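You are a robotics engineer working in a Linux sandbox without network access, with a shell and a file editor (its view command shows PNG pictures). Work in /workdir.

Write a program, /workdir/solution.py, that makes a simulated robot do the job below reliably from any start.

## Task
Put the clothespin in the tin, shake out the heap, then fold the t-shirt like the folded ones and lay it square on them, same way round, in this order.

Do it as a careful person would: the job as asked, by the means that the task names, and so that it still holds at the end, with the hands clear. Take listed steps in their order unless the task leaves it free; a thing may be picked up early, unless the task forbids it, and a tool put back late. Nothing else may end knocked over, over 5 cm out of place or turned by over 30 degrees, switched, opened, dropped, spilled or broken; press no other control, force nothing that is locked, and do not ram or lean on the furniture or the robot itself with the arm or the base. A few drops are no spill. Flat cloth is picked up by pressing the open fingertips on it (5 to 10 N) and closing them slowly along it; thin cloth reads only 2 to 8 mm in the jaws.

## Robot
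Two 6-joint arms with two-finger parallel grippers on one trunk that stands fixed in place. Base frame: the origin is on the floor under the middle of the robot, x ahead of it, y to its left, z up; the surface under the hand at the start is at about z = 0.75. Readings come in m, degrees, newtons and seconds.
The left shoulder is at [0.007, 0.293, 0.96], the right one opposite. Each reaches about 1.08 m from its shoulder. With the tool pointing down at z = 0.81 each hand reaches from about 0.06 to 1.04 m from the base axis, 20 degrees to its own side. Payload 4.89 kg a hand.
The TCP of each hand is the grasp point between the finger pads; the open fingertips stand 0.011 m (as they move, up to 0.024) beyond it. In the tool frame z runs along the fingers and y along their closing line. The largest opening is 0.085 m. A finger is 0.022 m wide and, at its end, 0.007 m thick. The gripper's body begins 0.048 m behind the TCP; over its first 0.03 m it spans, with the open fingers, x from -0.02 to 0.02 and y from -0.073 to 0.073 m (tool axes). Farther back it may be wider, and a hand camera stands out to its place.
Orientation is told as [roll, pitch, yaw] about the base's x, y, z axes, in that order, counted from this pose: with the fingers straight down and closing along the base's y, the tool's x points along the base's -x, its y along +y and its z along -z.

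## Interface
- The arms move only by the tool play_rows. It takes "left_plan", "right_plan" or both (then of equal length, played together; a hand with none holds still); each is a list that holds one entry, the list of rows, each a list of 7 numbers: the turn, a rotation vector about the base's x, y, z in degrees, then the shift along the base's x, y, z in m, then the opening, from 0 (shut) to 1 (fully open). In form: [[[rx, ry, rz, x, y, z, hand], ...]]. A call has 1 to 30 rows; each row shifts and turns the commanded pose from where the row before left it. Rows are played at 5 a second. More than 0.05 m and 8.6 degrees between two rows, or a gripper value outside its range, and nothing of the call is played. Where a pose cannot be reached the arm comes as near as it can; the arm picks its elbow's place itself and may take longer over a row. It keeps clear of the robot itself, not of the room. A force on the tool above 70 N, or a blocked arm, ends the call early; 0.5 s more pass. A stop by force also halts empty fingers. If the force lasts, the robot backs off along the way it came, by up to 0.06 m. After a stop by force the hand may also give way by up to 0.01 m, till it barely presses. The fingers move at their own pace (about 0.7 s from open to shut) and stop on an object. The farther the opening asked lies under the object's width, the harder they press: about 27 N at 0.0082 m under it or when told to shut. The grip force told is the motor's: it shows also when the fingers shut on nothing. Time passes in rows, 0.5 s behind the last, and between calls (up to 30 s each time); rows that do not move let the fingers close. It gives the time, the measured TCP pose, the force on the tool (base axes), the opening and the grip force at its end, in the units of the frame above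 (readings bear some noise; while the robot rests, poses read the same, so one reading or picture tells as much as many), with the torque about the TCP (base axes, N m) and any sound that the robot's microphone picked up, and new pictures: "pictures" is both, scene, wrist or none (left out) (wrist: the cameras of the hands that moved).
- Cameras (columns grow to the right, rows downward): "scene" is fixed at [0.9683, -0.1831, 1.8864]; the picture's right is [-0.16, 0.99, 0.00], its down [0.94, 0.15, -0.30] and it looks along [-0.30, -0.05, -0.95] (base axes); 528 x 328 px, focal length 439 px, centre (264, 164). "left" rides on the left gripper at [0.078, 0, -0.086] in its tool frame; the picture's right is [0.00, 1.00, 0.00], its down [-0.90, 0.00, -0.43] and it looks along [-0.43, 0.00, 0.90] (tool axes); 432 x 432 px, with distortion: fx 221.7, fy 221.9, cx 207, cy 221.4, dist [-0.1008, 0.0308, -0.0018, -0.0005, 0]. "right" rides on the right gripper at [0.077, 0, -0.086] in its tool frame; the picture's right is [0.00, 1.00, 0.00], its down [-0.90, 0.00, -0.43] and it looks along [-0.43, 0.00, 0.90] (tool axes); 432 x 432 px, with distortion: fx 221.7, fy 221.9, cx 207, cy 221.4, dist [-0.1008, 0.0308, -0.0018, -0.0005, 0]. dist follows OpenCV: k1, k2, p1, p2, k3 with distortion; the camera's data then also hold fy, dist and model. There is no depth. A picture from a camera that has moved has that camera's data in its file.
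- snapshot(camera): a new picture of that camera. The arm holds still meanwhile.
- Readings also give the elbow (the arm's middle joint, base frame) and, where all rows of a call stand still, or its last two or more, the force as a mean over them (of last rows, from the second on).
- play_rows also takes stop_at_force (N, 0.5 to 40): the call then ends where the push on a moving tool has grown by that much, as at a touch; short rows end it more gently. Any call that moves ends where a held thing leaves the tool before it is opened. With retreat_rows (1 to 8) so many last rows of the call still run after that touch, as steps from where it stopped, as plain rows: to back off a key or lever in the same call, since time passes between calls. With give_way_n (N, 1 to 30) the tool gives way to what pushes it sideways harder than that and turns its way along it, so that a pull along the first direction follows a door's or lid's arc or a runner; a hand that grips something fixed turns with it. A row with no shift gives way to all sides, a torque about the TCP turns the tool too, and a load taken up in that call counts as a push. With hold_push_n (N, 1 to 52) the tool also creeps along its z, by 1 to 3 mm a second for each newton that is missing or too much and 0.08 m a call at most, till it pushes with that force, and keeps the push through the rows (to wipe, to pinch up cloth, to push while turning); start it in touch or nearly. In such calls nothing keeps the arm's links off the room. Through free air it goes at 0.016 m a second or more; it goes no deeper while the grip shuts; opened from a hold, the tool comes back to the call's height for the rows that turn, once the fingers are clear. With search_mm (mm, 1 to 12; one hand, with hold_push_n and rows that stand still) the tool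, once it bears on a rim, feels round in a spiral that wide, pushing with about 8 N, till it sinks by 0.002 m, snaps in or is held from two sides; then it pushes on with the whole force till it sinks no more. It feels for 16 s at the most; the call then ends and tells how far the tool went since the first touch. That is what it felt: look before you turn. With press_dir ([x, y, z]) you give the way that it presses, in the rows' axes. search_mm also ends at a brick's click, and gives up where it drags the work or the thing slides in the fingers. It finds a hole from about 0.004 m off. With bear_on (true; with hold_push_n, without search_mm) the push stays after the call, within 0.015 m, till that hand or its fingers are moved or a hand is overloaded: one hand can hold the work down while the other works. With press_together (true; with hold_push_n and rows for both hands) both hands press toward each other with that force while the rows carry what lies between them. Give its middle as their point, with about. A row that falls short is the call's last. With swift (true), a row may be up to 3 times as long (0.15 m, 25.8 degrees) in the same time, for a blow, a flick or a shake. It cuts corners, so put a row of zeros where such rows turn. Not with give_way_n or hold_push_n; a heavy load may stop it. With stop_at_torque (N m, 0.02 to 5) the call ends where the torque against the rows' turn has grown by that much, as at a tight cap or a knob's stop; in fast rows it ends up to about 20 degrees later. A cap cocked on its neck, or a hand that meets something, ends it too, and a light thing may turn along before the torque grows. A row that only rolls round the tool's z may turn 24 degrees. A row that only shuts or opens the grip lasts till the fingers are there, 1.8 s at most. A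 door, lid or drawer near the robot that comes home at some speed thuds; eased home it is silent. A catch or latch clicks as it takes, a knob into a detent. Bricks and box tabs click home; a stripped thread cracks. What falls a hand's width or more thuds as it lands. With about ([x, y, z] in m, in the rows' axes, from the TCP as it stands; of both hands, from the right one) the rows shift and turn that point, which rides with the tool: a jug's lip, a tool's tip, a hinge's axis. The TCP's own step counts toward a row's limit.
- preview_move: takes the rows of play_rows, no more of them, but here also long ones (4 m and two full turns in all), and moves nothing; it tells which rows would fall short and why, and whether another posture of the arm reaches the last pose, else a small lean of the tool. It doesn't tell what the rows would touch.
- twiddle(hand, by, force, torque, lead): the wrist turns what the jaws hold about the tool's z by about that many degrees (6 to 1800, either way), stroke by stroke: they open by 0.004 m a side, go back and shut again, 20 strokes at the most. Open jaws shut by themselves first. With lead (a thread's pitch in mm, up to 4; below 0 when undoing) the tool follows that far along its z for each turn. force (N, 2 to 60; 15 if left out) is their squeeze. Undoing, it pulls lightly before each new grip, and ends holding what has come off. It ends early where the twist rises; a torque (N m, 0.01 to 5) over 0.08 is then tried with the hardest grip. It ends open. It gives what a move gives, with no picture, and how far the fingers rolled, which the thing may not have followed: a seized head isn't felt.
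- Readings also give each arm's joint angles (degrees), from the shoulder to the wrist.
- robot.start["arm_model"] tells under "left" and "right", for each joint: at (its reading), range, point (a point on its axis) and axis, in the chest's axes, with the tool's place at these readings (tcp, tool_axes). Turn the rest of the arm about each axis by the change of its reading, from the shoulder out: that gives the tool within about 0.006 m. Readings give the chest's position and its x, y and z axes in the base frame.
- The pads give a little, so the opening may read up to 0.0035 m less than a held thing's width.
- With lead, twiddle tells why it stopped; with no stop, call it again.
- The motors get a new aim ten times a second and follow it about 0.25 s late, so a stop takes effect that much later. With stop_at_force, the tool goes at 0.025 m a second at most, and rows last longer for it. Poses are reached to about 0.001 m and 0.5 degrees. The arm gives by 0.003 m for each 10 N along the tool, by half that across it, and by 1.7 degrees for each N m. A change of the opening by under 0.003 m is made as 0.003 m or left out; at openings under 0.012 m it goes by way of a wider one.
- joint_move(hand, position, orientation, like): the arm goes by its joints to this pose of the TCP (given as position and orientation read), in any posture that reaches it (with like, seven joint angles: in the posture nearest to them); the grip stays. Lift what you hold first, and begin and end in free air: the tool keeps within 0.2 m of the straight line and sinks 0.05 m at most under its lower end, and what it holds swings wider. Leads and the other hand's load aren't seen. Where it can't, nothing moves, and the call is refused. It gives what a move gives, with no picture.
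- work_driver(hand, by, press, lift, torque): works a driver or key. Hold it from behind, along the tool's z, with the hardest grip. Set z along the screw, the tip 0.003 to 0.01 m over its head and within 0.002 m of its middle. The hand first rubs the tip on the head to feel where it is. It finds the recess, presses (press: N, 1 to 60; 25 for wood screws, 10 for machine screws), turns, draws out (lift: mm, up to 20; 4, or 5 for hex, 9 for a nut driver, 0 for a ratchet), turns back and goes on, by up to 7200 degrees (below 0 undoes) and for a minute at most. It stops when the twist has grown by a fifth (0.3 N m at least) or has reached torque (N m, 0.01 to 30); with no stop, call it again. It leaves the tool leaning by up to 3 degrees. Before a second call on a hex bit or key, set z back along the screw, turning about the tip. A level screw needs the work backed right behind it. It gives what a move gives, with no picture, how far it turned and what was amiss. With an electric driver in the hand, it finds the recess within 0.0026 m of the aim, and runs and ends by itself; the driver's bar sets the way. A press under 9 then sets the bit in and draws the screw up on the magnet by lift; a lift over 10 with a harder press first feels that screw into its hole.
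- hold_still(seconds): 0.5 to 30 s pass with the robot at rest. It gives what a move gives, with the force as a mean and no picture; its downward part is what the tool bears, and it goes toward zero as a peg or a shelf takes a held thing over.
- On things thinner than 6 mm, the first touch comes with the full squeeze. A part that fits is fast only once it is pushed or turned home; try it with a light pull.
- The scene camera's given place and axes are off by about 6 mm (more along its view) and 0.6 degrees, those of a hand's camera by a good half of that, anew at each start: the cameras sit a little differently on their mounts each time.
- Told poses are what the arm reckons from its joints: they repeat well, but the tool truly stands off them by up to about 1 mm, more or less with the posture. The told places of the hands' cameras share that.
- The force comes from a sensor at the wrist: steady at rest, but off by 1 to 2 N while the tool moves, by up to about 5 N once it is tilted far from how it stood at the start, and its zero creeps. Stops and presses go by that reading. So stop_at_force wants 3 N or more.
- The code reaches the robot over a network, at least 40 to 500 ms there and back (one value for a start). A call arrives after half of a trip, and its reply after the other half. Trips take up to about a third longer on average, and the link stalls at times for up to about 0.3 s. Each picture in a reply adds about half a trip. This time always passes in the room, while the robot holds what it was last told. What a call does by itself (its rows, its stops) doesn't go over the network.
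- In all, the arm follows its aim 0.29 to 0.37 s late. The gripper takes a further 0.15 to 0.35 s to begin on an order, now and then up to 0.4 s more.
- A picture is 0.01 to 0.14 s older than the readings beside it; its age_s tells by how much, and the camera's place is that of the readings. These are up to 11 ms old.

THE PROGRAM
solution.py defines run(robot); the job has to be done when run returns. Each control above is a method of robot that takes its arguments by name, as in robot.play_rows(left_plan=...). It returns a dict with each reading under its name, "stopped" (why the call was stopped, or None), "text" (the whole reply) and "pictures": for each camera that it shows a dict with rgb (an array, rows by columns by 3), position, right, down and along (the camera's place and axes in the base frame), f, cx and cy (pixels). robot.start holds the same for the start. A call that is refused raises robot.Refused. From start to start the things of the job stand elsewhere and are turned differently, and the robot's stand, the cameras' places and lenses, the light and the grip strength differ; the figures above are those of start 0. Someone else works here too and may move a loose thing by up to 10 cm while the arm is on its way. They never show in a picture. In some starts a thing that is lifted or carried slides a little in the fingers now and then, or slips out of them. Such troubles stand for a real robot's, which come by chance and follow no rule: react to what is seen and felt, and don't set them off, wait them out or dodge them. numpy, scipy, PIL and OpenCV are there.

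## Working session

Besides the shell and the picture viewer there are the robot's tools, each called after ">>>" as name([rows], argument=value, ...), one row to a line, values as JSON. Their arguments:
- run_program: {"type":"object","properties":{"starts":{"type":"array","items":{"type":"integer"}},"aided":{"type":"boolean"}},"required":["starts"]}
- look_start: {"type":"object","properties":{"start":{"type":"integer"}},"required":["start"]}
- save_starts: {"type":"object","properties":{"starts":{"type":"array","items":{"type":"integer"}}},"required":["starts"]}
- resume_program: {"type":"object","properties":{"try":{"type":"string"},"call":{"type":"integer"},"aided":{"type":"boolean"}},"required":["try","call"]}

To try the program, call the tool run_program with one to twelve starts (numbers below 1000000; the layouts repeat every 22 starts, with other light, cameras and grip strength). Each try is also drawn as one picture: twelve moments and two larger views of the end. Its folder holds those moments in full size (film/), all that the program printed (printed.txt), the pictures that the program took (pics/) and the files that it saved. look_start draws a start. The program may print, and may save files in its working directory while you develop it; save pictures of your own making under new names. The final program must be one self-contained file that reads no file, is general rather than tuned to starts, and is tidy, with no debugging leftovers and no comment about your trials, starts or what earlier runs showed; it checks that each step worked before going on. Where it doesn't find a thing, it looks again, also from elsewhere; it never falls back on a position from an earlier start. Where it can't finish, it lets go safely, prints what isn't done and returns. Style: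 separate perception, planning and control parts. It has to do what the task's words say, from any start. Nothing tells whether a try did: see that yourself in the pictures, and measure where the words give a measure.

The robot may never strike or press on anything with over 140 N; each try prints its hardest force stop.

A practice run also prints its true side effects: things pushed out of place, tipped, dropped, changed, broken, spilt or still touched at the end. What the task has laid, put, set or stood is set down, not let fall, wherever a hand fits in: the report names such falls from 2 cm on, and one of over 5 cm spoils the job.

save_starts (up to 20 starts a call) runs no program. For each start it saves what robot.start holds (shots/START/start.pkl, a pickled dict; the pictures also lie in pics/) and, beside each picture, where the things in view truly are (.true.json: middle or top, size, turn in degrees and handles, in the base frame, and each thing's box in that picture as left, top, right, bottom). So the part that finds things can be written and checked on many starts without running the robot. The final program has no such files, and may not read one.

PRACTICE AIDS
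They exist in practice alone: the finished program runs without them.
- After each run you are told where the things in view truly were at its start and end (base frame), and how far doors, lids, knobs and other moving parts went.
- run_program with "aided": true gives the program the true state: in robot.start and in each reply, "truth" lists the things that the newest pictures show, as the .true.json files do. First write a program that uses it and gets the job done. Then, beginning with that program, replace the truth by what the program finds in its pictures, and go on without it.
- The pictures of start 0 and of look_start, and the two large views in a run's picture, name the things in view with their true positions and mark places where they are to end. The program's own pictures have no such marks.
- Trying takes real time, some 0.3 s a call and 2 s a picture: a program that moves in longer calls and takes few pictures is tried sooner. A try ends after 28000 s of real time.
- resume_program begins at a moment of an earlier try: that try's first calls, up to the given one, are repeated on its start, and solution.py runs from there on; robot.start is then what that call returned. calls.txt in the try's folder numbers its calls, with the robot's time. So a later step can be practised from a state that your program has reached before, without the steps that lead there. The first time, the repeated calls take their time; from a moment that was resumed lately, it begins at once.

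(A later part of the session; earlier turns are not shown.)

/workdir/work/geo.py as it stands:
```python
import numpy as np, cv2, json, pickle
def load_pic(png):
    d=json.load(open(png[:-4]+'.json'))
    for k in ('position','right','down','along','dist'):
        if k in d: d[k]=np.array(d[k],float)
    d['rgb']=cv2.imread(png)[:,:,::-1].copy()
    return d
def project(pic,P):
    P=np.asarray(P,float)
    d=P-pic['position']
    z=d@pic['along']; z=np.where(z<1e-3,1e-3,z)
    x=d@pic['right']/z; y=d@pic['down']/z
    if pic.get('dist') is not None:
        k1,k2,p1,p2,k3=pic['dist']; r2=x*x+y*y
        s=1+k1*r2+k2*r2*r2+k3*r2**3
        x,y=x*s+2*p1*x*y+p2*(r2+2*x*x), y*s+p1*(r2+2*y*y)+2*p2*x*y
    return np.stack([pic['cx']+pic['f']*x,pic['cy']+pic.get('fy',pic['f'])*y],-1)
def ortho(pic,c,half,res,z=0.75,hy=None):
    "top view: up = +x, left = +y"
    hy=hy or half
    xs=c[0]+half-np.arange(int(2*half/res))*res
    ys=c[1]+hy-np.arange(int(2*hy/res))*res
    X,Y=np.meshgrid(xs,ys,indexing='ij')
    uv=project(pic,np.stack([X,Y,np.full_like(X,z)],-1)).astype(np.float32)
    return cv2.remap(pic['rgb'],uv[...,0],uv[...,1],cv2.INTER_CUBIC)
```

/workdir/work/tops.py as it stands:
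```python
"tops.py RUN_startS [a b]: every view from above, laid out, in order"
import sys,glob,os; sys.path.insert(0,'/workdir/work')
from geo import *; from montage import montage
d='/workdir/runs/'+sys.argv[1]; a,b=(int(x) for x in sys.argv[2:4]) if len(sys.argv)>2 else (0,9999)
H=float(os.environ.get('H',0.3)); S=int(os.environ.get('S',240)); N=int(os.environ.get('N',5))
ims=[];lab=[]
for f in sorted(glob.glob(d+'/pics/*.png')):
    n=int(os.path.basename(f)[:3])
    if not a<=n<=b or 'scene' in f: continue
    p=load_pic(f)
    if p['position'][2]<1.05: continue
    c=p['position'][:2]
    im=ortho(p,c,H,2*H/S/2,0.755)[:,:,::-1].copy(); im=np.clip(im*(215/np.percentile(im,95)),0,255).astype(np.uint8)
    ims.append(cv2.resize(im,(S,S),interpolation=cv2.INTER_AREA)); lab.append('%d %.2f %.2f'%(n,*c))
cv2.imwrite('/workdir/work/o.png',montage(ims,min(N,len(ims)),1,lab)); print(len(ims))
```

View /workdir/work/o.png

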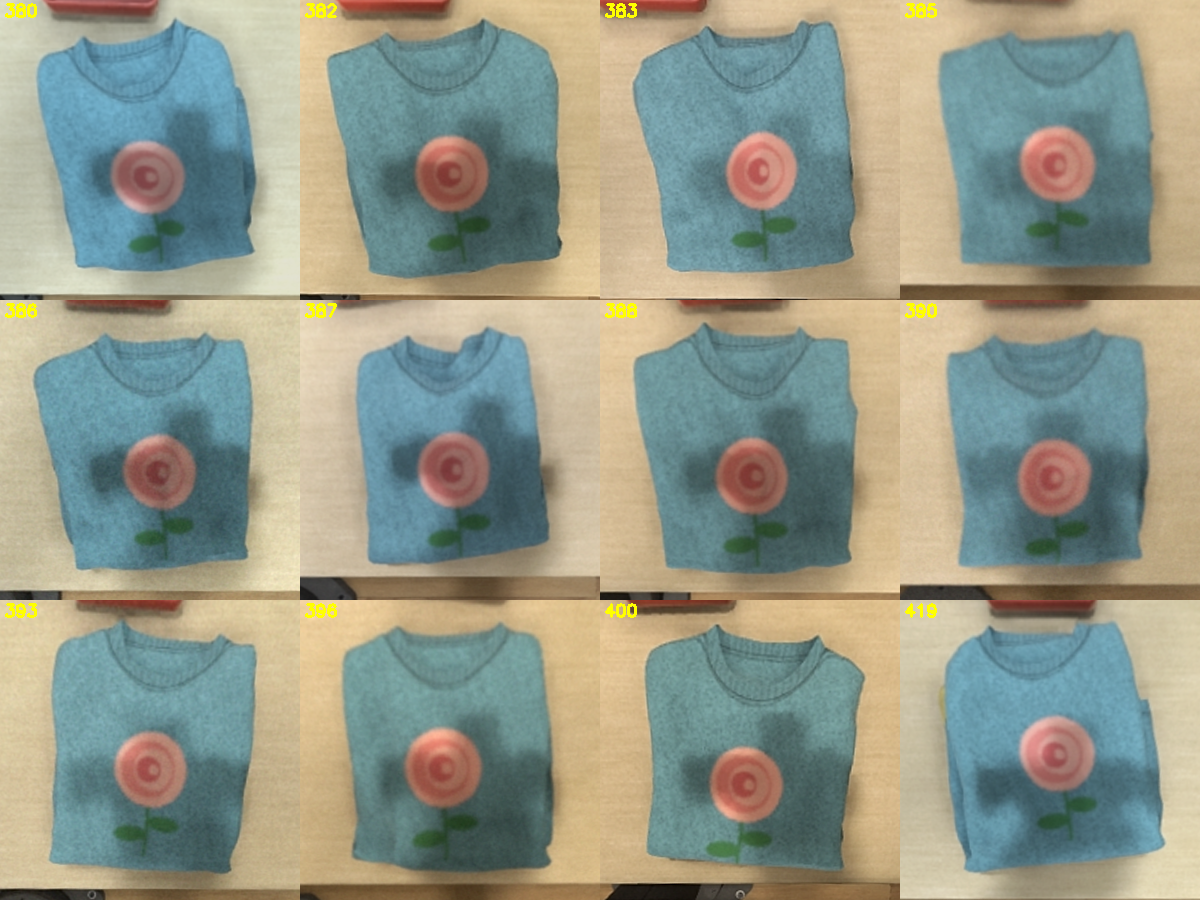

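>>> run_program(starts=[398,399,401,403,406,411,413,414,416,417,405,441])

```text
start 398: the program ran to its end; ended at 216 s after 161 calls; force stops 0; side effects: none; picture: runs/080_start398/film.png
truly, at the start (base frame, m): clothespin middle [0.665, -0.111, 0.758], turned -148.0 degrees; peg tin top [0.868, -0.422, 0.754], turned -77.0 degrees; blue t-shirt middle [0.642, 0.311, 0.782], its own corners (two of the hem, then the upper outer ends) [[0.645, 0.232, 0.751], [0.638, 0.304, 0.751], [0.741, 0.358, 0.751], [0.564, 0.258, 0.751]], the middle of its top edge [0.666, 0.394, 0.755], 20% lying open; sponge middle [0.82, 0.35, 0.766]; pencil middle [0.9, 0.26, 0.754], turned -2.0 degrees; folded t-shirt middle [0.653, -0.455, 0.781], turned -87.0 degrees
truly, at the end (base frame, m): clothespin middle [0.866, -0.415, 0.762], turned -77.0 degrees; peg tin top [0.868, -0.422, 0.754], turned -77.0 degrees; blue t-shirt middle [0.647, -0.455, 0.805], its own corners (two of the hem, then the upper outer ends) [[0.697, -0.436, 0.801], [0.691, -0.486, 0.802], [0.68, -0.469, 0.797], [0.674, -0.416, 0.801]], the middle of its top edge [0.772, -0.452, 0.783], 32% lying open; folded t-shirt middle [0.653, -0.455, 0.781], turned -87.0 degrees; folded t-shirt middle [0.655, -0.461, 0.76], turned -89.0 degrees; sponge middle [0.82, 0.35, 0.766]

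start 399: the program ran to its end; ended at 368 s after 272 calls; force stops 0; side effects: none; picture: runs/080_start399/film.png
truly, at the start (base frame, m): clothespin middle [0.339, -0.027, 0.758], turned -178.0 degrees; peg tin top [0.568, -0.342, 0.754], turned -79.0 degrees; blue t-shirt middle [0.319, 0.332, 0.782], its own corners (two of the hem, then the upper outer ends) [[0.346, 0.257, 0.751], [0.318, 0.325, 0.751], [0.4, 0.407, 0.751], [0.261, 0.258, 0.751]], the middle of its top edge [0.317, 0.419, 0.755], 21% lying open; wide three-petal cone middle [0.732, -0.304, 0.768], its own corners [[0.697, -0.27, 0.766], [0.704, -0.343, 0.759], [0.723, -0.343, 0.78], [0.758, -0.298, 0.753]], 49% lying open; glue gun switch middle [0.92, 0.45, 0.903], slid to 0.0 (shut 0.0, open 0.009); tin middle [0.568, -0.342, 0.767], turned -79.0 degrees; paper offcut middle [0.651, 0.433, 0.75], its own corners [[0.631, 0.44, 0.75], [0.647, 0.403, 0.75], [0.65, 0.402, 0.75], [0.67, 0.458, 0.75]], 100% lying open; sponge middle [0.52, 0.45, 0.766]; hot glue stick middle [0.92, 0.504, 0.878], slid to 0.0 (shut 0.0, open 0.07); flattened three-petal cone middle [0.809, -0.214, 0.762], its own corners [[0.801, -0.193, 0.751], [0.774, -0.242, 0.75], [0.86, -0.258, 0.755], [0.805, -0.192, 0.753]], 62% lying open; pencil middle [0.6, 0.36, 0.754], turned -2.0 degrees; paper offcut middle [0.757, 0.412, 0.75], its own corners [[0.727, 0.401, 0.75], [0.729, 0.398, 0.75], [0.77, 0.396, 0.75], [0.773, 0.439, 0.75]], 100% lying open; narrow three-petal cone middle [0.729, -0.386, 0.777], its own corners [[0.703, -0.357, 0.752], [0.717, -0.424, 0.752], [0.754, -0.414, 0.752], [0.759, -0.359, 0.751]], 67% lying open; rose stem middle [0.63, 0.305, 0.752], turned 2.0 degrees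; glue gun trigger middle [0.92, 0.408, 0.836], slid to -0.0 (shut 0.0, open 0.012); paper calyx middle [0.86, -0.04, 0.766], its own corners [[0.838, -0.019, 0.75], [0.834, -0.054, 0.75], [0.865, -0.07, 0.75], [0.873, -0.013, 0.75]], 100% lying open
truly, at the end (base frame, m): clothespin middle [0.564, -0.341, 0.762], turned 102.0 degrees; peg tin top [0.568, -0.342, 0.754], turned -79.0 degrees; blue t-shirt middle [0.342, -0.367, 0.804], its own corners (two of the hem, then the upper outer ends) [[0.384, -0.323, 0.796], [0.395, -0.41, 0.798], [0.377, -0.413, 0.812], [0.383, -0.344, 0.793]], the middle of its top edge [0.467, -0.336, 0.784], 32% lying open; sponge middle [0.52, 0.45, 0.766]; tin middle [0.568, -0.342, 0.767], turned -79.0 degrees; pencil middle [0.6, 0.36, 0.754], turned -2.0 degrees; folded t-shirt middle [0.349, -0.363, 0.781], turned -78.0 degrees; paper offcut middle [0.651, 0.433, 0.75], its own corners [[0.631, 0.44, 0.75], [0.647, 0.403, 0.75], [0.65, 0.402, 0.75], [0.67, 0.458, 0.75]], 100% lying open; rose stem middle [0.63, 0.305, 0.752], turned 2.0 degrees; folded t-shirt middle [0.351, -0.355, 0.76], turned -80.0 degrees; rose stem middle [0.63, 0.27, 0.752], turned 0.0 degrees; narrow three-petal cone middle [0.729, -0.386, 0.777], its own corners [[0.703, -0.357, 0.752], [0.717, -0.424, 0.752], [0.754, -0.414, 0.752], [0.759, -0.359, 0.751]], 67% lying open; wide three-petal cone middle [0.732, -0.304, 0.768], its own corners [[0.697, -0.27, 0.766], [0.704, -0.343, 0.759], [0.723, -0.343, 0.78], [0.758, -0.298, 0.753]], 49% lying open; paper offcut middle [0.757, 0.412, 0.75], its own corners [[0.727, 0.401, 0.75], [0.729, 0.398, 0.75], [0.77, 0.396, 0.75], [0.773, 0.439, 0.75]], 100% lying open; wide two-petal cone middle [0.796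, -0.436, 0.761], its own corners [[0.766, -0.428, 0.773], [0.786, -0.463, 0.751], [0.797, -0.47, 0.765], [0.814, -0.421, 0.754]], 47% lying open; paper offcut middle [0.808, 0.366, 0.75], its own corners [[0.783, 0.384, 0.75], [0.817, 0.335, 0.75], [0.82, 0.337, 0.75], [0.825, 0.378, 0.75]], 100% lying open
truly, parts that move: glue gun switch slides from 0 (shut) to 9 (open) mm: 0 at the start, 0 to 0 on the way, 0 at the end; hot glue stick slides from 0 (shut) to 70 (open) mm: 0 at the start, 0 to 0 on the way, 0 at the end; glue gun trigger slides from 0 (shut) to 12 (open) mm: -0 at the start, -0 to -0 on the way, -0 at the end; glue nozzle turns from 0 (shut) to 120 (open) degrees: 120 at the start, 120 to 120 on the way, 120 at the end

start 401: the program ran to its end; ended at 246 s after 158 calls; force stops 0; side effects: none; picture: runs/080_start401/film.png
truly, at the start (base frame, m): clothespin middle [0.476, 0.046, 0.758], turned 74.0 degrees; peg tin top [0.71, -0.3, 0.754], turned -90.0 degrees; blue t-shirt middle [0.459, 0.399, 0.782], its own corners (two of the hem, then the upper outer ends) [[0.465, 0.32, 0.751], [0.455, 0.392, 0.751], [0.556, 0.45, 0.751], [0.383, 0.342, 0.751]], the middle of its top edge [0.48, 0.483, 0.755], 21% lying open; folded t-shirt middle [0.513, -0.322, 0.781], turned -88.0 degrees; tin middle [0.71, -0.3, 0.767], turned -90.0 degrees; sponge middle [0.67, 0.5, 0.766]; folded t-shirt middle [0.512, -0.33, 0.76], turned -91.0 degrees; pencil middle [0.75, 0.41, 0.754], turned -2.0 degrees; rose stem middle [0.78, 0.355, 0.752], turned 2.0 degrees; paper offcut middle [0.801, 0.483, 0.75], its own corners [[0.781, 0.49, 0.75], [0.797, 0.453, 0.75], [0.8, 0.452, 0.75], [0.82, 0.508, 0.75]], 100% lying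 open; wide three-petal cone middle [0.882, -0.254, 0.768], its own corners [[0.847, -0.22, 0.766], [0.854, -0.293, 0.759], [0.873, -0.293, 0.78], [0.908, -0.248, 0.753]], 49% lying open; rose stem middle [0.78, 0.32, 0.752], turned 0.0 degrees; narrow three-petal cone middle [0.879, -0.336, 0.777], its own corners [[0.853, -0.307, 0.752], [0.867, -0.374, 0.752], [0.904, -0.364, 0.752], [0.909, -0.309, 0.751]], 67% lying open
truly, at the end (base frame, m): clothespin middle [0.714, -0.305, 0.762], turned 90.0 degrees; peg tin top [0.71, -0.3, 0.754], turned -90.0 degrees; blue t-shirt middle [0.502, -0.325, 0.806], its own corners (two of the hem, then the upper outer ends) [[0.559, -0.286, 0.797], [0.552, -0.376, 0.8], [0.521, -0.362, 0.799], [0.551, -0.3, 0.805]], the middle of its top edge [0.632, -0.323, 0.786], 31% lying open; sponge middle [0.67, 0.5, 0.766]; tin middle [0.71, -0.3, 0.767], turned -90.0 degrees; pencil middle [0.75, 0.41, 0.754], turned -2.0 degrees; rose stem middle [0.78, 0.355, 0.752], turned 2.0 degrees; rose stem middle [0.78, 0.32, 0.752], turned 0.0 degrees; paper offcut middle [0.801, 0.483, 0.75], its own corners [[0.781, 0.49, 0.75], [0.797, 0.453, 0.75], [0.8, 0.452, 0.75], [0.82, 0.508, 0.75]], 100% lying open
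truly, parts that move: glue gun trigger slides from 0 (shut) to 12 (open) mm: -0 at the start, -0 to -0 on the way, -0 at the end

start 403: the program ran to its end; ended at 210 s after 161 calls; force stops 0; side effects: none; picture: runs/080_start403/film.png
truly, at the start (base frame, m): clothespin middle [0.558, -0.155, 0.758], turned -164.0 degrees; peg tin top [0.765, -0.46, 0.754], turned -96.0 degrees; blue t-shirt middle [0.519, 0.247, 0.782], its own corners (two of the hem, then the upper outer ends) [[0.545, 0.172, 0.751], [0.518, 0.24, 0.751], [0.601, 0.321, 0.751], [0.46, 0.174, 0.751]], the middle of its top edge [0.519, 0.334, 0.755], 21% lying open; folded t-shirt middle [0.561, -0.478, 0.781], turned -86.0 degrees; folded t-shirt middle [0.563, -0.484, 0.76], turned -89.0 degrees; tin middle [0.765, -0.46, 0.767], turned -96.0 degrees; sponge middle [0.72, 0.35, 0.766]; wide three-petal cone middle [0.932, -0.404, 0.768], its own corners [[0.897, -0.37, 0.766], [0.904, -0.443, 0.759], [0.923, -0.443, 0.78], [0.958, -0.398, 0.753]], 49% lying open
truly, at the end (base frame, m): clothespin middle [0.766, -0.462, 0.762], turned -97.0 degrees; peg tin top [0.765, -0.46, 0.754], turned -96.0 degrees; blue t-shirt middle [0.556, -0.481, 0.806], its own corners (two of the hem, then the upper outer ends) [[0.624, -0.425, 0.794], [0.605, -0.527, 0.806], [0.584, -0.504, 0.802], [0.576, -0.456, 0.806]], the middle of its top edge [0.681, -0.477, 0.78], 31% lying open; folded t-shirt middle [0.561, -0.478, 0.781], turned -86.0 degrees; folded t-shirt middle [0.563, -0.484, 0.76], turned -89.0 degrees; sponge middle [0.72, 0.35, 0.766]; tin middle [0.765, -0.46, 0.767], turned -96.0 degrees; pencil middle [0.8, 0.26, 0.754], turned -2.0 degrees

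start 406: the program ran to its end; ended at 332 s after 188 calls; force stops 0; side effects: none; picture: runs/080_start406/film.png
truly, at the start (base frame, m): clothespin middle [0.725, -0.177, 0.758], turned 77.0 degrees; peg tin top [0.908, -0.502, 0.754], turned -90.0 degrees; blue t-shirt middle [0.669, 0.162, 0.782], its own corners (two of the hem, then the upper outer ends) [[0.691, 0.085, 0.751], [0.667, 0.154, 0.751], [0.755, 0.231, 0.751], [0.606, 0.092, 0.751]], the middle of its top edge [0.674, 0.248, 0.755], 21% lying open
truly, at the end (base frame, m): clothespin middle [0.911, -0.504, 0.762], turned 90.0 degrees; peg tin top [0.908, -0.502, 0.754], turned -90.0 degrees; blue t-shirt middle [0.68, -0.525, 0.806], its own corners (two of the hem, then the upper outer ends) [[0.743, -0.502, 0.804], [0.746, -0.557, 0.801], [0.71, -0.608, 0.808], [0.716, -0.485, 0.801]], the middle of its top edge [0.799, -0.546, 0.79], 29% lying open; folded t-shirt middle [0.684, -0.52, 0.781], turned -91.0 degrees; folded t-shirt middle [0.684, -0.523, 0.76], turned -92.0 degrees

start 411: the program ran to its end; ended at 358 s after 284 calls; force stops 0; side effects: none; picture: runs/080_start411/film.png
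truly, at the start (base frame, m): clothespin middle [0.627, -0.093, 0.758], turned 98.0 degrees; peg tin top [0.814, -0.408, 0.754], turned -85.0 degrees; blue t-shirt middle [0.558, 0.277, 0.782], its own corners (two of the hem, then the upper outer ends) [[0.56, 0.198, 0.751], [0.554, 0.27, 0.751], [0.658, 0.324, 0.751], [0.479, 0.225, 0.751]], the middle of its top edge [0.583, 0.36, 0.755], 21% lying open; folded t-shirt middle [0.601, -0.344, 0.781], turned -82.0 degrees; folded t-shirt middle [0.603, -0.348, 0.76], turned -84.0 degrees; sponge middle [0.77, 0.4, 0.766]; tin middle [0.814, -0.408, 0.767], turned -85.0 degrees; pencil middle [0.85, 0.31, 0.754], turned -2.0 degrees; rose stem middle [0.88, 0.255, 0.752], turned 2.0 degrees; rose stem middle [0.88, 0.22, 0.752], turned 0.0 degrees; paper offcut middle [0.901, 0.383, 0.75], its own corners [[0.881, 0.39, 0.75], [0.897, 0.353, 0.75], [0.9, 0.352, 0.75], [0.92, 0.408, 0.75]], 100% lying open; wide three-petal cone middle [0.982, -0.354, 0.768], its own corners [[0.947, -0.32, 0.766], [0.954, -0.393, 0.759], [0.973, -0.393, 0.78], [1.008, -0.348, 0.753]], 49% lying open
truly, at the end (base frame, m): clothespin middle [0.814, -0.405, 0.762], turned 95.0 degrees; peg tin top [0.814, -0.408, 0.754], turned -85.0 degrees; blue t-shirt middle [0.779, -0.078, 0.757], its own corners (two of the hem, then the upper outer ends) [[0.608, -0.244, 0.753], [0.598, 0.074, 0.752], [0.864, 0.147, 0.759], [0.824, -0.275, 0.753]], the middle of its top edge [0.743, -0.053, 0.756], 64% lying open; folded t-shirt middle [0.601, -0.344, 0.781], turned -82.0 degrees; folded t-shirt middle [0.603, -0.348, 0.76], turned -84.0 degrees; sponge middle [0.77, 0.4, 0.766]; tin middle [0.814, -0.408, 0.767], turned -85.0 degrees
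Not done: shaking out, folding and stacking the t-shirt (it does not work out).

start 413: the program ran to its end; ended at 270 s after 158 calls; force stops 0; side effects: none; picture: runs/080_start413/film.png
truly, at the start (base frame, m): clothespin middle [0.586, -0.092, 0.758], turned -92.0 degrees; peg tin top [0.815, -0.361, 0.754], turned -95.0 degrees; blue t-shirt middle [0.546, 0.352, 0.782], its own corners (two of the hem, then the upper outer ends) [[0.547, 0.273, 0.751], [0.542, 0.346, 0.751], [0.647, 0.397, 0.751], [0.467, 0.301, 0.751]], the middle of its top edge [0.572, 0.435, 0.755], 21% lying open; sponge middle [0.77, 0.4, 0.766]; pencil middle [0.85, 0.31, 0.754], turned -2.0 degrees; paper offcut middle [0.901, 0.383, 0.75], its own corners [[0.881, 0.39, 0.75], [0.897, 0.353, 0.75], [0.9, 0.352, 0.75], [0.92, 0.408, 0.75]], 100% lying open; rose stem middle [0.88, 0.255, 0.752], turned 2.0 degrees; rose stem middle [0.88, 0.22, 0.752], turned 0.0 degrees; folded t-shirt middle [0.601, -0.438, 0.781], turned -88.0 degrees
truly, at the end (base frame, m): clothespin middle [0.812, -0.362, 0.762], turned -96.0 degrees; peg tin top [0.815, -0.361, 0.754], turned -95.0 degrees; blue t-shirt middle [0.592, -0.442, 0.805], its own corners (two of the hem, then the upper outer ends) [[0.649, -0.41, 0.8], [0.653, -0.475, 0.797], [0.638, -0.501, 0.806], [0.635, -0.386, 0.801]], the middle of its top edge [0.713, -0.441, 0.794], 30% lying open; folded t-shirt middle [0.601, -0.438, 0.781], turned -88.0 degrees; folded t-shirt middle [0.6, -0.446, 0.76], turned -91.0 degrees; sponge middle [0.77, 0.4, 0.766]; tin middle [0.815, -0.361, 0.767], turned -95.0 degrees

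start 414: the program ran to its end; ended at 230 s after 158 calls; force stops 0; side effects: none; picture: runs/080_start414/film.png
truly, at the start (base frame, m): clothespin middle [0.64, -0.034, 0.758], turned 44.0 degrees; peg tin top [0.857, -0.342, 0.754], turned -92.0 degrees; blue t-shirt middle [0.603, 0.37, 0.782], its own corners (two of the hem, then the upper outer ends) [[0.618, 0.292, 0.751], [0.601, 0.362, 0.751], [0.695, 0.432, 0.751], [0.534, 0.305, 0.751]], the middle of its top edge [0.615, 0.456, 0.755], 20% lying open; sponge middle [0.82, 0.45, 0.766]; folded t-shirt middle [0.65, -0.32, 0.781], turned -94.0 degrees; pencil middle [0.9, 0.36, 0.754], turned -2.0 degrees; folded t-shirt middle [0.648, -0.332, 0.76], turned -97.0 degrees; paper offcut middle [0.951, 0.433, 0.75], its own corners [[0.931, 0.44, 0.75], [0.947, 0.403, 0.75], [0.95, 0.402, 0.75], [0.97, 0.458, 0.75]], 100% lying open; rose stem middle [0.93, 0.305, 0.752], turned 2.0 degrees; rose stem middle [0.93, 0.27, 0.752], turned 0.0 degrees; tin middle [0.857, -0.342, 0.767], turned -92.0 degrees
truly, at the end (base frame, m): clothespin middle [0.863, -0.346, 0.762], turned 88.0 degrees; peg tin top [0.857, -0.342, 0.754], turned -92.0 degrees; blue t-shirt middle [0.644, -0.32, 0.807], its own corners (two of the hem, then the upper outer ends) [[0.706, -0.299, 0.808], [0.691, -0.367, 0.798], [0.661, -0.373, 0.81], [0.664, -0.256, 0.802]], the middle of its top edge [0.77, -0.328, 0.786], 30% lying open; folded t-shirt middle [0.65, -0.32, 0.781], turned -94.0 degrees; folded t-shirt middle [0.648, -0.332, 0.76], turned -97.0 degrees; sponge middle [0.82, 0.45, 0.766]
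truly, parts that move: glue gun trigger slides from 0 (shut) to 12 (open) mm: -0 at the start, -0 to -0 on the way, -0 at the end

start 416: the program ran to its end; ended at 296 s after 184 calls; force stops 0; side effects: none; picture: runs/080_start416/film.png
truly, at the start (base frame, m): clothespin middle [0.441, 0.399, 0.758], turned -19.0 degrees; peg tin top [0.664, 0.12, 0.754], turned -93.0 degrees; blue t-shirt middle [0.402, 0.773, 0.782], its own corners (two of the hem, then the upper outer ends) [[0.413, 0.695, 0.751], [0.399, 0.766, 0.751], [0.495, 0.831, 0.751], [0.33, 0.712, 0.751]], the middle of its top edge [0.417, 0.859, 0.755], 21% lying open; folded t-shirt middle [0.447, 0.009, 0.781], turned -83.0 degrees; folded t-shirt middle [0.449, 0.004, 0.76], turned -86.0 degrees; tin middle [0.664, 0.12, 0.767], turned -93.0 degrees
truly, at the end (base frame, m): clothespin middle [0.665, 0.122, 0.762], turned -92.0 degrees; peg tin top [0.664, 0.12, 0.754], turned -93.0 degrees; blue t-shirt middle [0.441, 0.006, 0.806], its own corners (two of the hem, then the upper outer ends) [[0.499, 0.035, 0.802], [0.49, -0.034, 0.801], [0.454, -0.014, 0.801], [0.475, 0.059, 0.805]], the middle of its top edge [0.569, 0.006, 0.779], 31% lying open; glue bottle collar middle [0.88, -0.345, 0.9], turned -128.0 degrees; tin middle [0.664, 0.12, 0.767], turned -93.0 degrees; glue bottle middle [0.88, -0.345, 0.827], turned -128.0 degrees
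truly, parts that move: glue gun trigger slides from 0 (shut) to 12 (open) mm: -0 at the start, -0 to -0 on the way, -0 at the end

start 417: the program ran to its end; ended at 204 s after 158 calls; force stops 0; side effects: none; picture: runs/080_start417/film.png
truly, at the start (base frame, m): clothespin middle [0.554, -0.205, 0.758], turned -13.0 degrees; peg tin top [0.769, -0.456, 0.754], turned -91.0 degrees; blue t-shirt middle [0.518, 0.18, 0.782], its own corners (two of the hem, then the upper outer ends) [[0.533, 0.102, 0.751], [0.516, 0.173, 0.751], [0.61, 0.241, 0.751], [0.449, 0.116, 0.751]], the middle of its top edge [0.531, 0.266, 0.755], 21% lying open; sponge middle [0.72, 0.3, 0.766]; folded t-shirt middle [0.553, -0.428, 0.781], turned -86.0 degrees; pencil middle [0.8, 0.21, 0.754], turned -2.0 degrees; folded t-shirt middle [0.555, -0.435, 0.76], turned -89.0 degrees; rose stem middle [0.83, 0.155, 0.752], turned 2.0 degrees; rose stem middle [0.83, 0.12, 0.752], turned 0.0 degrees; paper offcut middle [0.851, 0.283, 0.75], its own corners [[0.831, 0.29, 0.75], [0.847, 0.253, 0.75], [0.85, 0.252, 0.75], [0.87, 0.308, 0.75]], 100% lying open
truly, at the end (base frame, m): clothespin middle [0.767, -0.458, 0.762], turned -90.0 degrees; peg tin top [0.769, -0.456, 0.754], turned -91.0 degrees; blue t-shirt middle [0.544, -0.43, 0.806], its own corners (two of the hem, then the upper outer ends) [[0.593, -0.386, 0.798], [0.6, -0.459, 0.795], [0.569, -0.475, 0.808], [0.548, -0.38, 0.801]], the middle of its top edge [0.671, -0.416, 0.791], 31% lying open; folded t-shirt middle [0.555, -0.435, 0.76], turned -89.0 degrees; sponge middle [0.72, 0.3, 0.766]; tin middle [0.769, -0.456, 0.767], turned -91.0 degrees
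truly, parts that move: glue gun trigger slides from 0 (shut) to 12 (open) mm: -0 at the start, -0 to -0 on the way, -0 at the end

start 405: the program ran to its end; ended at 289 s after 176 calls; force stops 0; side effects: none; picture: runs/080_start405/film.png
truly, at the start (base frame, m): clothespin middle [0.488, 0.305, 0.758], turned 102.0 degrees; peg tin top [0.711, 0.053, 0.754], turned -91.0 degrees; blue t-shirt middle [0.479, 0.763, 0.782], its own corners (two of the hem, then the upper outer ends) [[0.478, 0.683, 0.751], [0.475, 0.756, 0.751], [0.581, 0.805, 0.751], [0.399, 0.713, 0.751]], the middle of its top edge [0.507, 0.845, 0.755], 20% lying open; folded t-shirt middle [0.506, -0.065, 0.781], turned -85.0 degrees; folded t-shirt middle [0.508, -0.071, 0.76], turned -87.0 degrees; tin middle [0.711, 0.053, 0.767], turned -91.0 degrees
truly, at the end (base frame, m): clothespin middle [0.713, 0.051, 0.762], turned 90.0 degrees; peg tin top [0.711, 0.053, 0.754], turned -91.0 degrees; blue t-shirt middle [0.494, -0.064, 0.805], its own corners (two of the hem, then the upper outer ends) [[0.552, -0.034, 0.804], [0.538, -0.112, 0.805], [0.515, -0.064, 0.803], [0.497, -0.007, 0.802]], the middle of its top edge [0.625, -0.067, 0.791], 33% lying open; folded t-shirt middle [0.506, -0.065, 0.781], turned -85.0 degrees; folded t-shirt middle [0.508, -0.071, 0.76], turned -87.0 degrees
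truly, parts that move: glue nozzle turns from 0 (shut) to 120 (open) degrees: 120 at the start, 120 to 120 on the way, 120 at the end

start 441: the program ran to its end; ended at 301 s after 188 calls; force stops 0; side effects: none; picture: runs/080_start441/film.png
truly, at the start (base frame, m): clothespin middle [0.676, -0.416, 0.758], turned 114.0 degrees; peg tin top [0.867, -0.736, 0.754], turned -91.0 degrees; blue t-shirt middle [0.644, -0.066, 0.782], its own corners (two of the hem, then the upper outer ends) [[0.648, -0.145, 0.751], [0.64, -0.073, 0.751], [0.742, -0.017, 0.751], [0.567, -0.121, 0.751]], the middle of its top edge [0.667, 0.018, 0.755], 21% lying open; sponge middle [0.82, 0.05, 0.766]; folded t-shirt middle [0.66, -0.756, 0.781], turned -89.0 degrees; folded t-shirt middle [0.659, -0.765, 0.76], turned -92.0 degrees; pencil middle [0.9, -0.04, 0.754], turned -2.0 degrees
truly, at the end (base frame, m): clothespin middle [0.867, -0.739, 0.762], turned 91.0 degrees; peg tin top [0.867, -0.736, 0.754], turned -91.0 degrees; blue t-shirt middle [0.649, -0.747, 0.805], its own corners (two of the hem, then the upper outer ends) [[0.694, -0.691, 0.8], [0.704, -0.779, 0.8], [0.686, -0.809, 0.808], [0.697, -0.747, 0.798]], the middle of its top edge [0.776, -0.756, 0.782], 32% lying open
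```

```bash
cd /workdir; python3 work/judge.py 080 | cut -c1-200; cp work/o.png work/o2.png; H=0.33 S=220 N=6 python3 work/tops.py 080_start411 50 9999
```

```text
080_start398 161 calls | 0.224 x 0.186 fill 1.004 out 0.007 turn -1.8 misfit 0.009 pile 0.227 x 0.191  
080_start399 272 calls | 0.232 x 0.195 fill 0.992 out 0.004 turn -0.2 misfit 0.004 pile 0.233 x 0.196 | 0.234 x 0.195 fill 0.983 out 0.003 turn -4.8  
080_start401 158 calls | 0.233 x 0.187 fill 0.977 out 0.006 turn 2.2 misfit 0.009 pile 0.230 x 0.192  
080_start403 161 calls | 0.226 x 0.187 fill 0.979 out 0.006 turn -0.9 misfit 0.010 pile 0.227 x 0.189  
080_start405 176 calls | 0.237 x 0.203 fill 0.952 out 0.004 turn 0.2 misfit 0.008 pile 0.229 x 0.193  
080_start406 188 calls | 0.214 x 0.189 fill 0.986 out 0.005 turn 0.2 misfit 0.011 pile 0.226 x 0.189 | 0.215 x 0.188 fill 0.993 out 0.005 turn -5.2  
080_start411 284 calls  Not done: shaking out, folding and stacking the t-shirt (it does not work out).
080_start413 158 calls | 0.229 x 0.179 fill 1.009 out 0.005 turn 0.7 misfit 0.007 pile 0.228 x 0.191  
080_start414 158 calls | 0.223 x 0.190 fill 0.989 out 0.003 turn -0.9 misfit 0.010 pile 0.230 x 0.191  
080_start416 184 calls | 0.227 x 0.194 fill 0.982 out 0.004 turn -0.2 misfit 0.007 pile 0.227 x 0.190  
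080_start417 158 calls | 0.228 x 0.190 fill 0.985 out 0.005 turn 2.0 misfit 0.008 pile 0.228 x 0.190  
080_start441 188 calls | 0.228 x 0.197 fill 0.975 out 0.003 turn 3.2 misfit 0.016 pile 0.229 x 0.192 | 0.228 x 0.195 fill 0.980 out 0.003 turn -2.7  
29
```

View /workdir/work/o2.png

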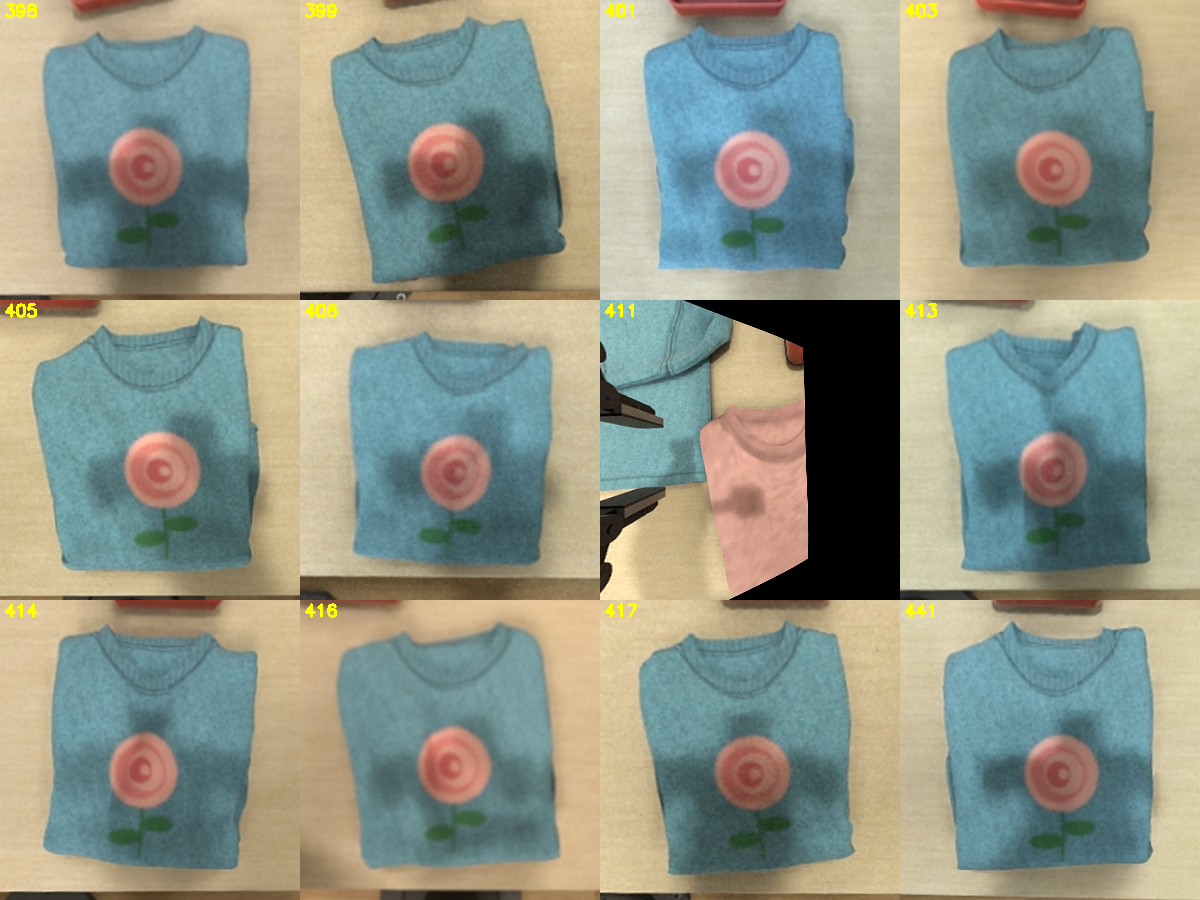

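View /workdir/work/o.png

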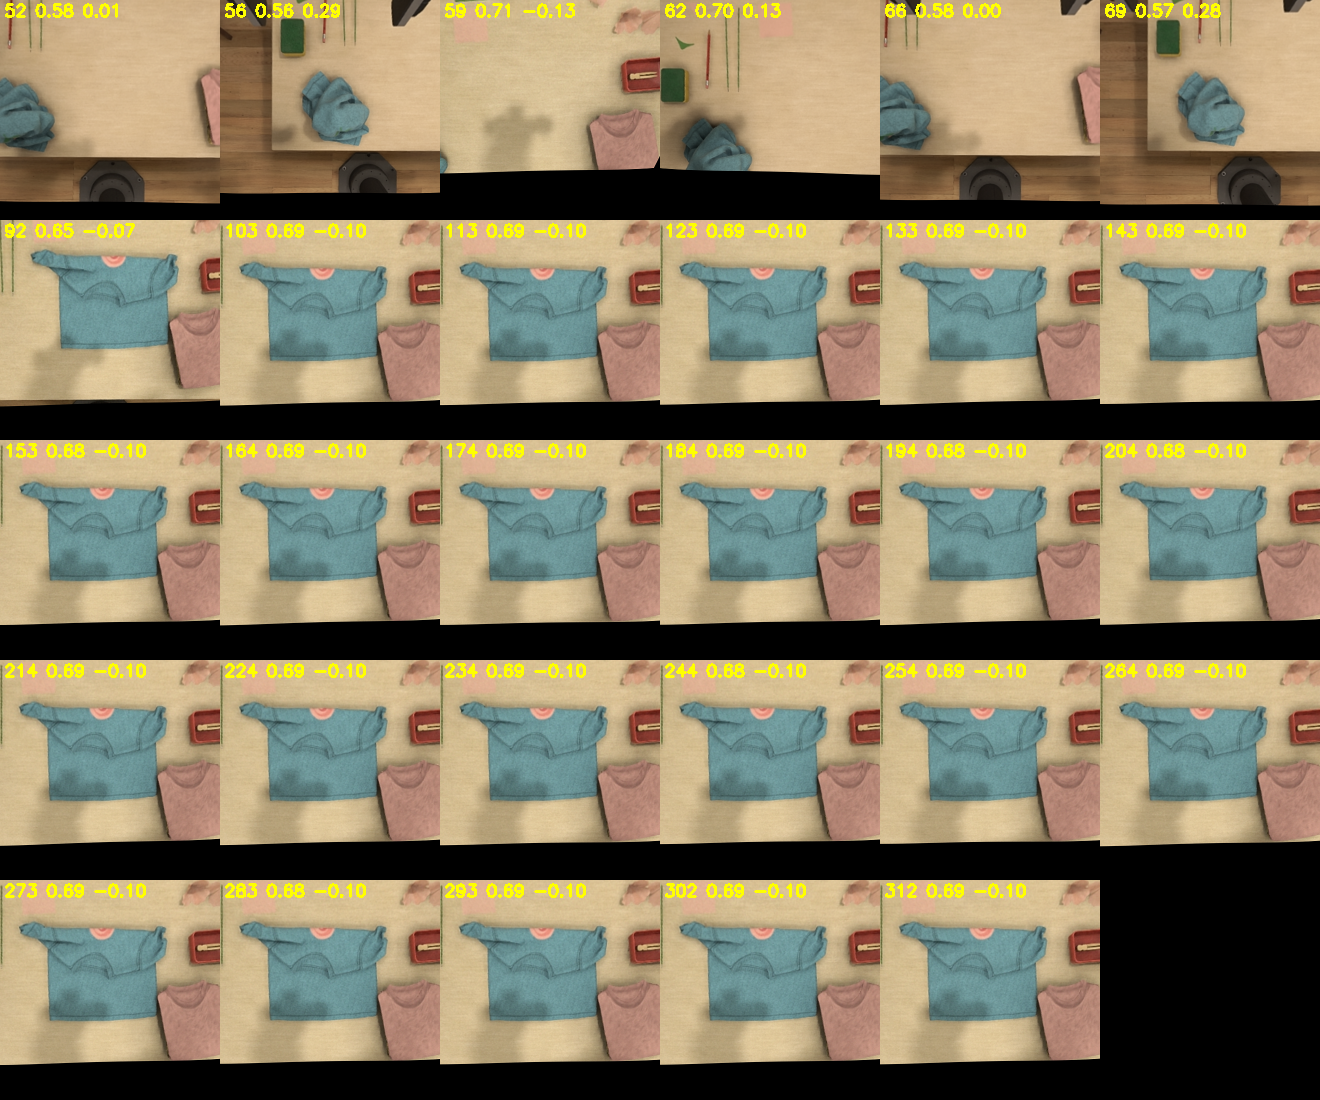

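```bash
cd /workdir; ls work | head -100; wc -l work/sol.py solution.py; cmp solution.py work/final_2.py && echo same; sed -n 60,130p runs/080_start411/calls.txt | cut -c1-170
```

```text
__pycache__
big.py
build.py
cg.py
clutter.py
contact.py
contact2.py
crossplan.py
e1.py
e2.py
e3.py
ed.py
ed1.py
ed2.py
ends.py
exp.py
exp_old.py
final.py
final_1.py
final_2.py
fitc.py
flat.pkl
flatstat.py
fp.py
fp2.py
fp_049_start235.pkl
fp_063_start309.pkl
fp_063_start310.pkl
fp_063_start313.pkl
fp_063_start325.pkl
fp_063_start326.pkl
fp_063_start329.pkl
fp_068_start333.pkl
fp_068_start334.pkl
fp_068_start337.pkl
fp_068_start340.pkl
fp_068_start355.pkl
fp_072_start358.pkl
fp_072_start360.pkl
fp_072_start361.pkl
fp_072_start363.pkl
fp_072_start364.pkl
fp_072_start365.pkl
fp_072_start366.pkl
fp_072_start368.pkl
fp_072_start371.pkl
fp_072_start372.pkl
fp_072_start374.pkl
fp_072_start375.pkl
geo.py
halves.py
harness.py
hemplan.py
judge.py
kin.py
landing.py
last.sh
layouts.py
lens.py
lg.sh
lib.py
m.png
m1.png
m2.png
montage.py
neckstat.py
o.png
o1.png
o2.png
old.py
paper.py
pegchk.py
pegdbg.py
pinchstat.py
pk.py
plantest.py
printstat.py
probe.pkl
probe.py
probe2.pkl
probe2.py
pt1.txt
pt2.txt
q.sh
qq.sh
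queue.txt
reach2.py
reach3.py
reach4.py
reach5.py
reach6.py
seq.py
sh.py
sites.py
sites2.py
sitetest.py
sol.py
sol_v1.py
sol_v10.py
sol_v11.py
  1727 work/sol.py
  1718 solution.py
  3445 total
same
60 67.3 s preview_move
61 67.4 s preview_move
62 70.1 s play_rows
63 70.3 s snapshot
64 70.5 s snapshot
65 72.2 s play_rows
66 74.1 s play_rows
67 78.7 s play_rows
68 83.7 s play_rows
69 84.7 s play_rows
70 89.3 s play_rows
71 93.1 s play_rows
72 95.0 s play_rows
73 95.2 s preview_move
74 98.7 s play_rows
75 98.8 s snapshot
76 103.7 s preview_move
77 103.9 s preview_move
78 104.0 s preview_move
79 107.0 s play_rows
80 107.2 s snapshot
81 107.4 s snapshot
82 107.7 s preview_move
83 110.0 s play_rows
84 110.1 s snapshot
85 115.7 s preview_move
86 115.8 s preview_move
87 116.0 s preview_move
88 118.3 s play_rows
89 118.5 s snapshot
90 118.7 s snapshot
91 119.0 s preview_move
92 121.4 s play_rows
93 121.6 s snapshot
94 127.7 s preview_move
95 127.8 s preview_move
96 127.9 s preview_move
97 130.3 s play_rows
98 130.5 s snapshot
99 130.7 s snapshot
100 130.9 s preview_move
101 133.3 s play_rows
102 133.4 s snapshot
103 139.0 s preview_move
104 139.1 s preview_move
105 139.3 s preview_move
106 141.6 s play_rows
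107 141.8 s snapshot
108 142.0 s snapshot
109 142.3 s preview_move
110 144.6 s play_rows
111 144.8 s snapshot
112 150.3 s preview_move
113 150.4 s preview_move
114 150.6 s preview_move
115 153.0 s play_rows
116 153.1 s snapshot
117 153.3 s snapshot
118 153.6 s preview_move
119 155.7 s play_rows
120 155.9 s snapshot
121 161.0 s preview_move
122 161.2 s preview_move
123 161.3 s preview_move
124 163.7 s play_rows
125 163.8 s snapshot
126 164.1 s snapshot
127 164.3 s preview_move
128 166.8 s play_rows
129 167.0 s snapshot
130 172.2 s preview_move
```

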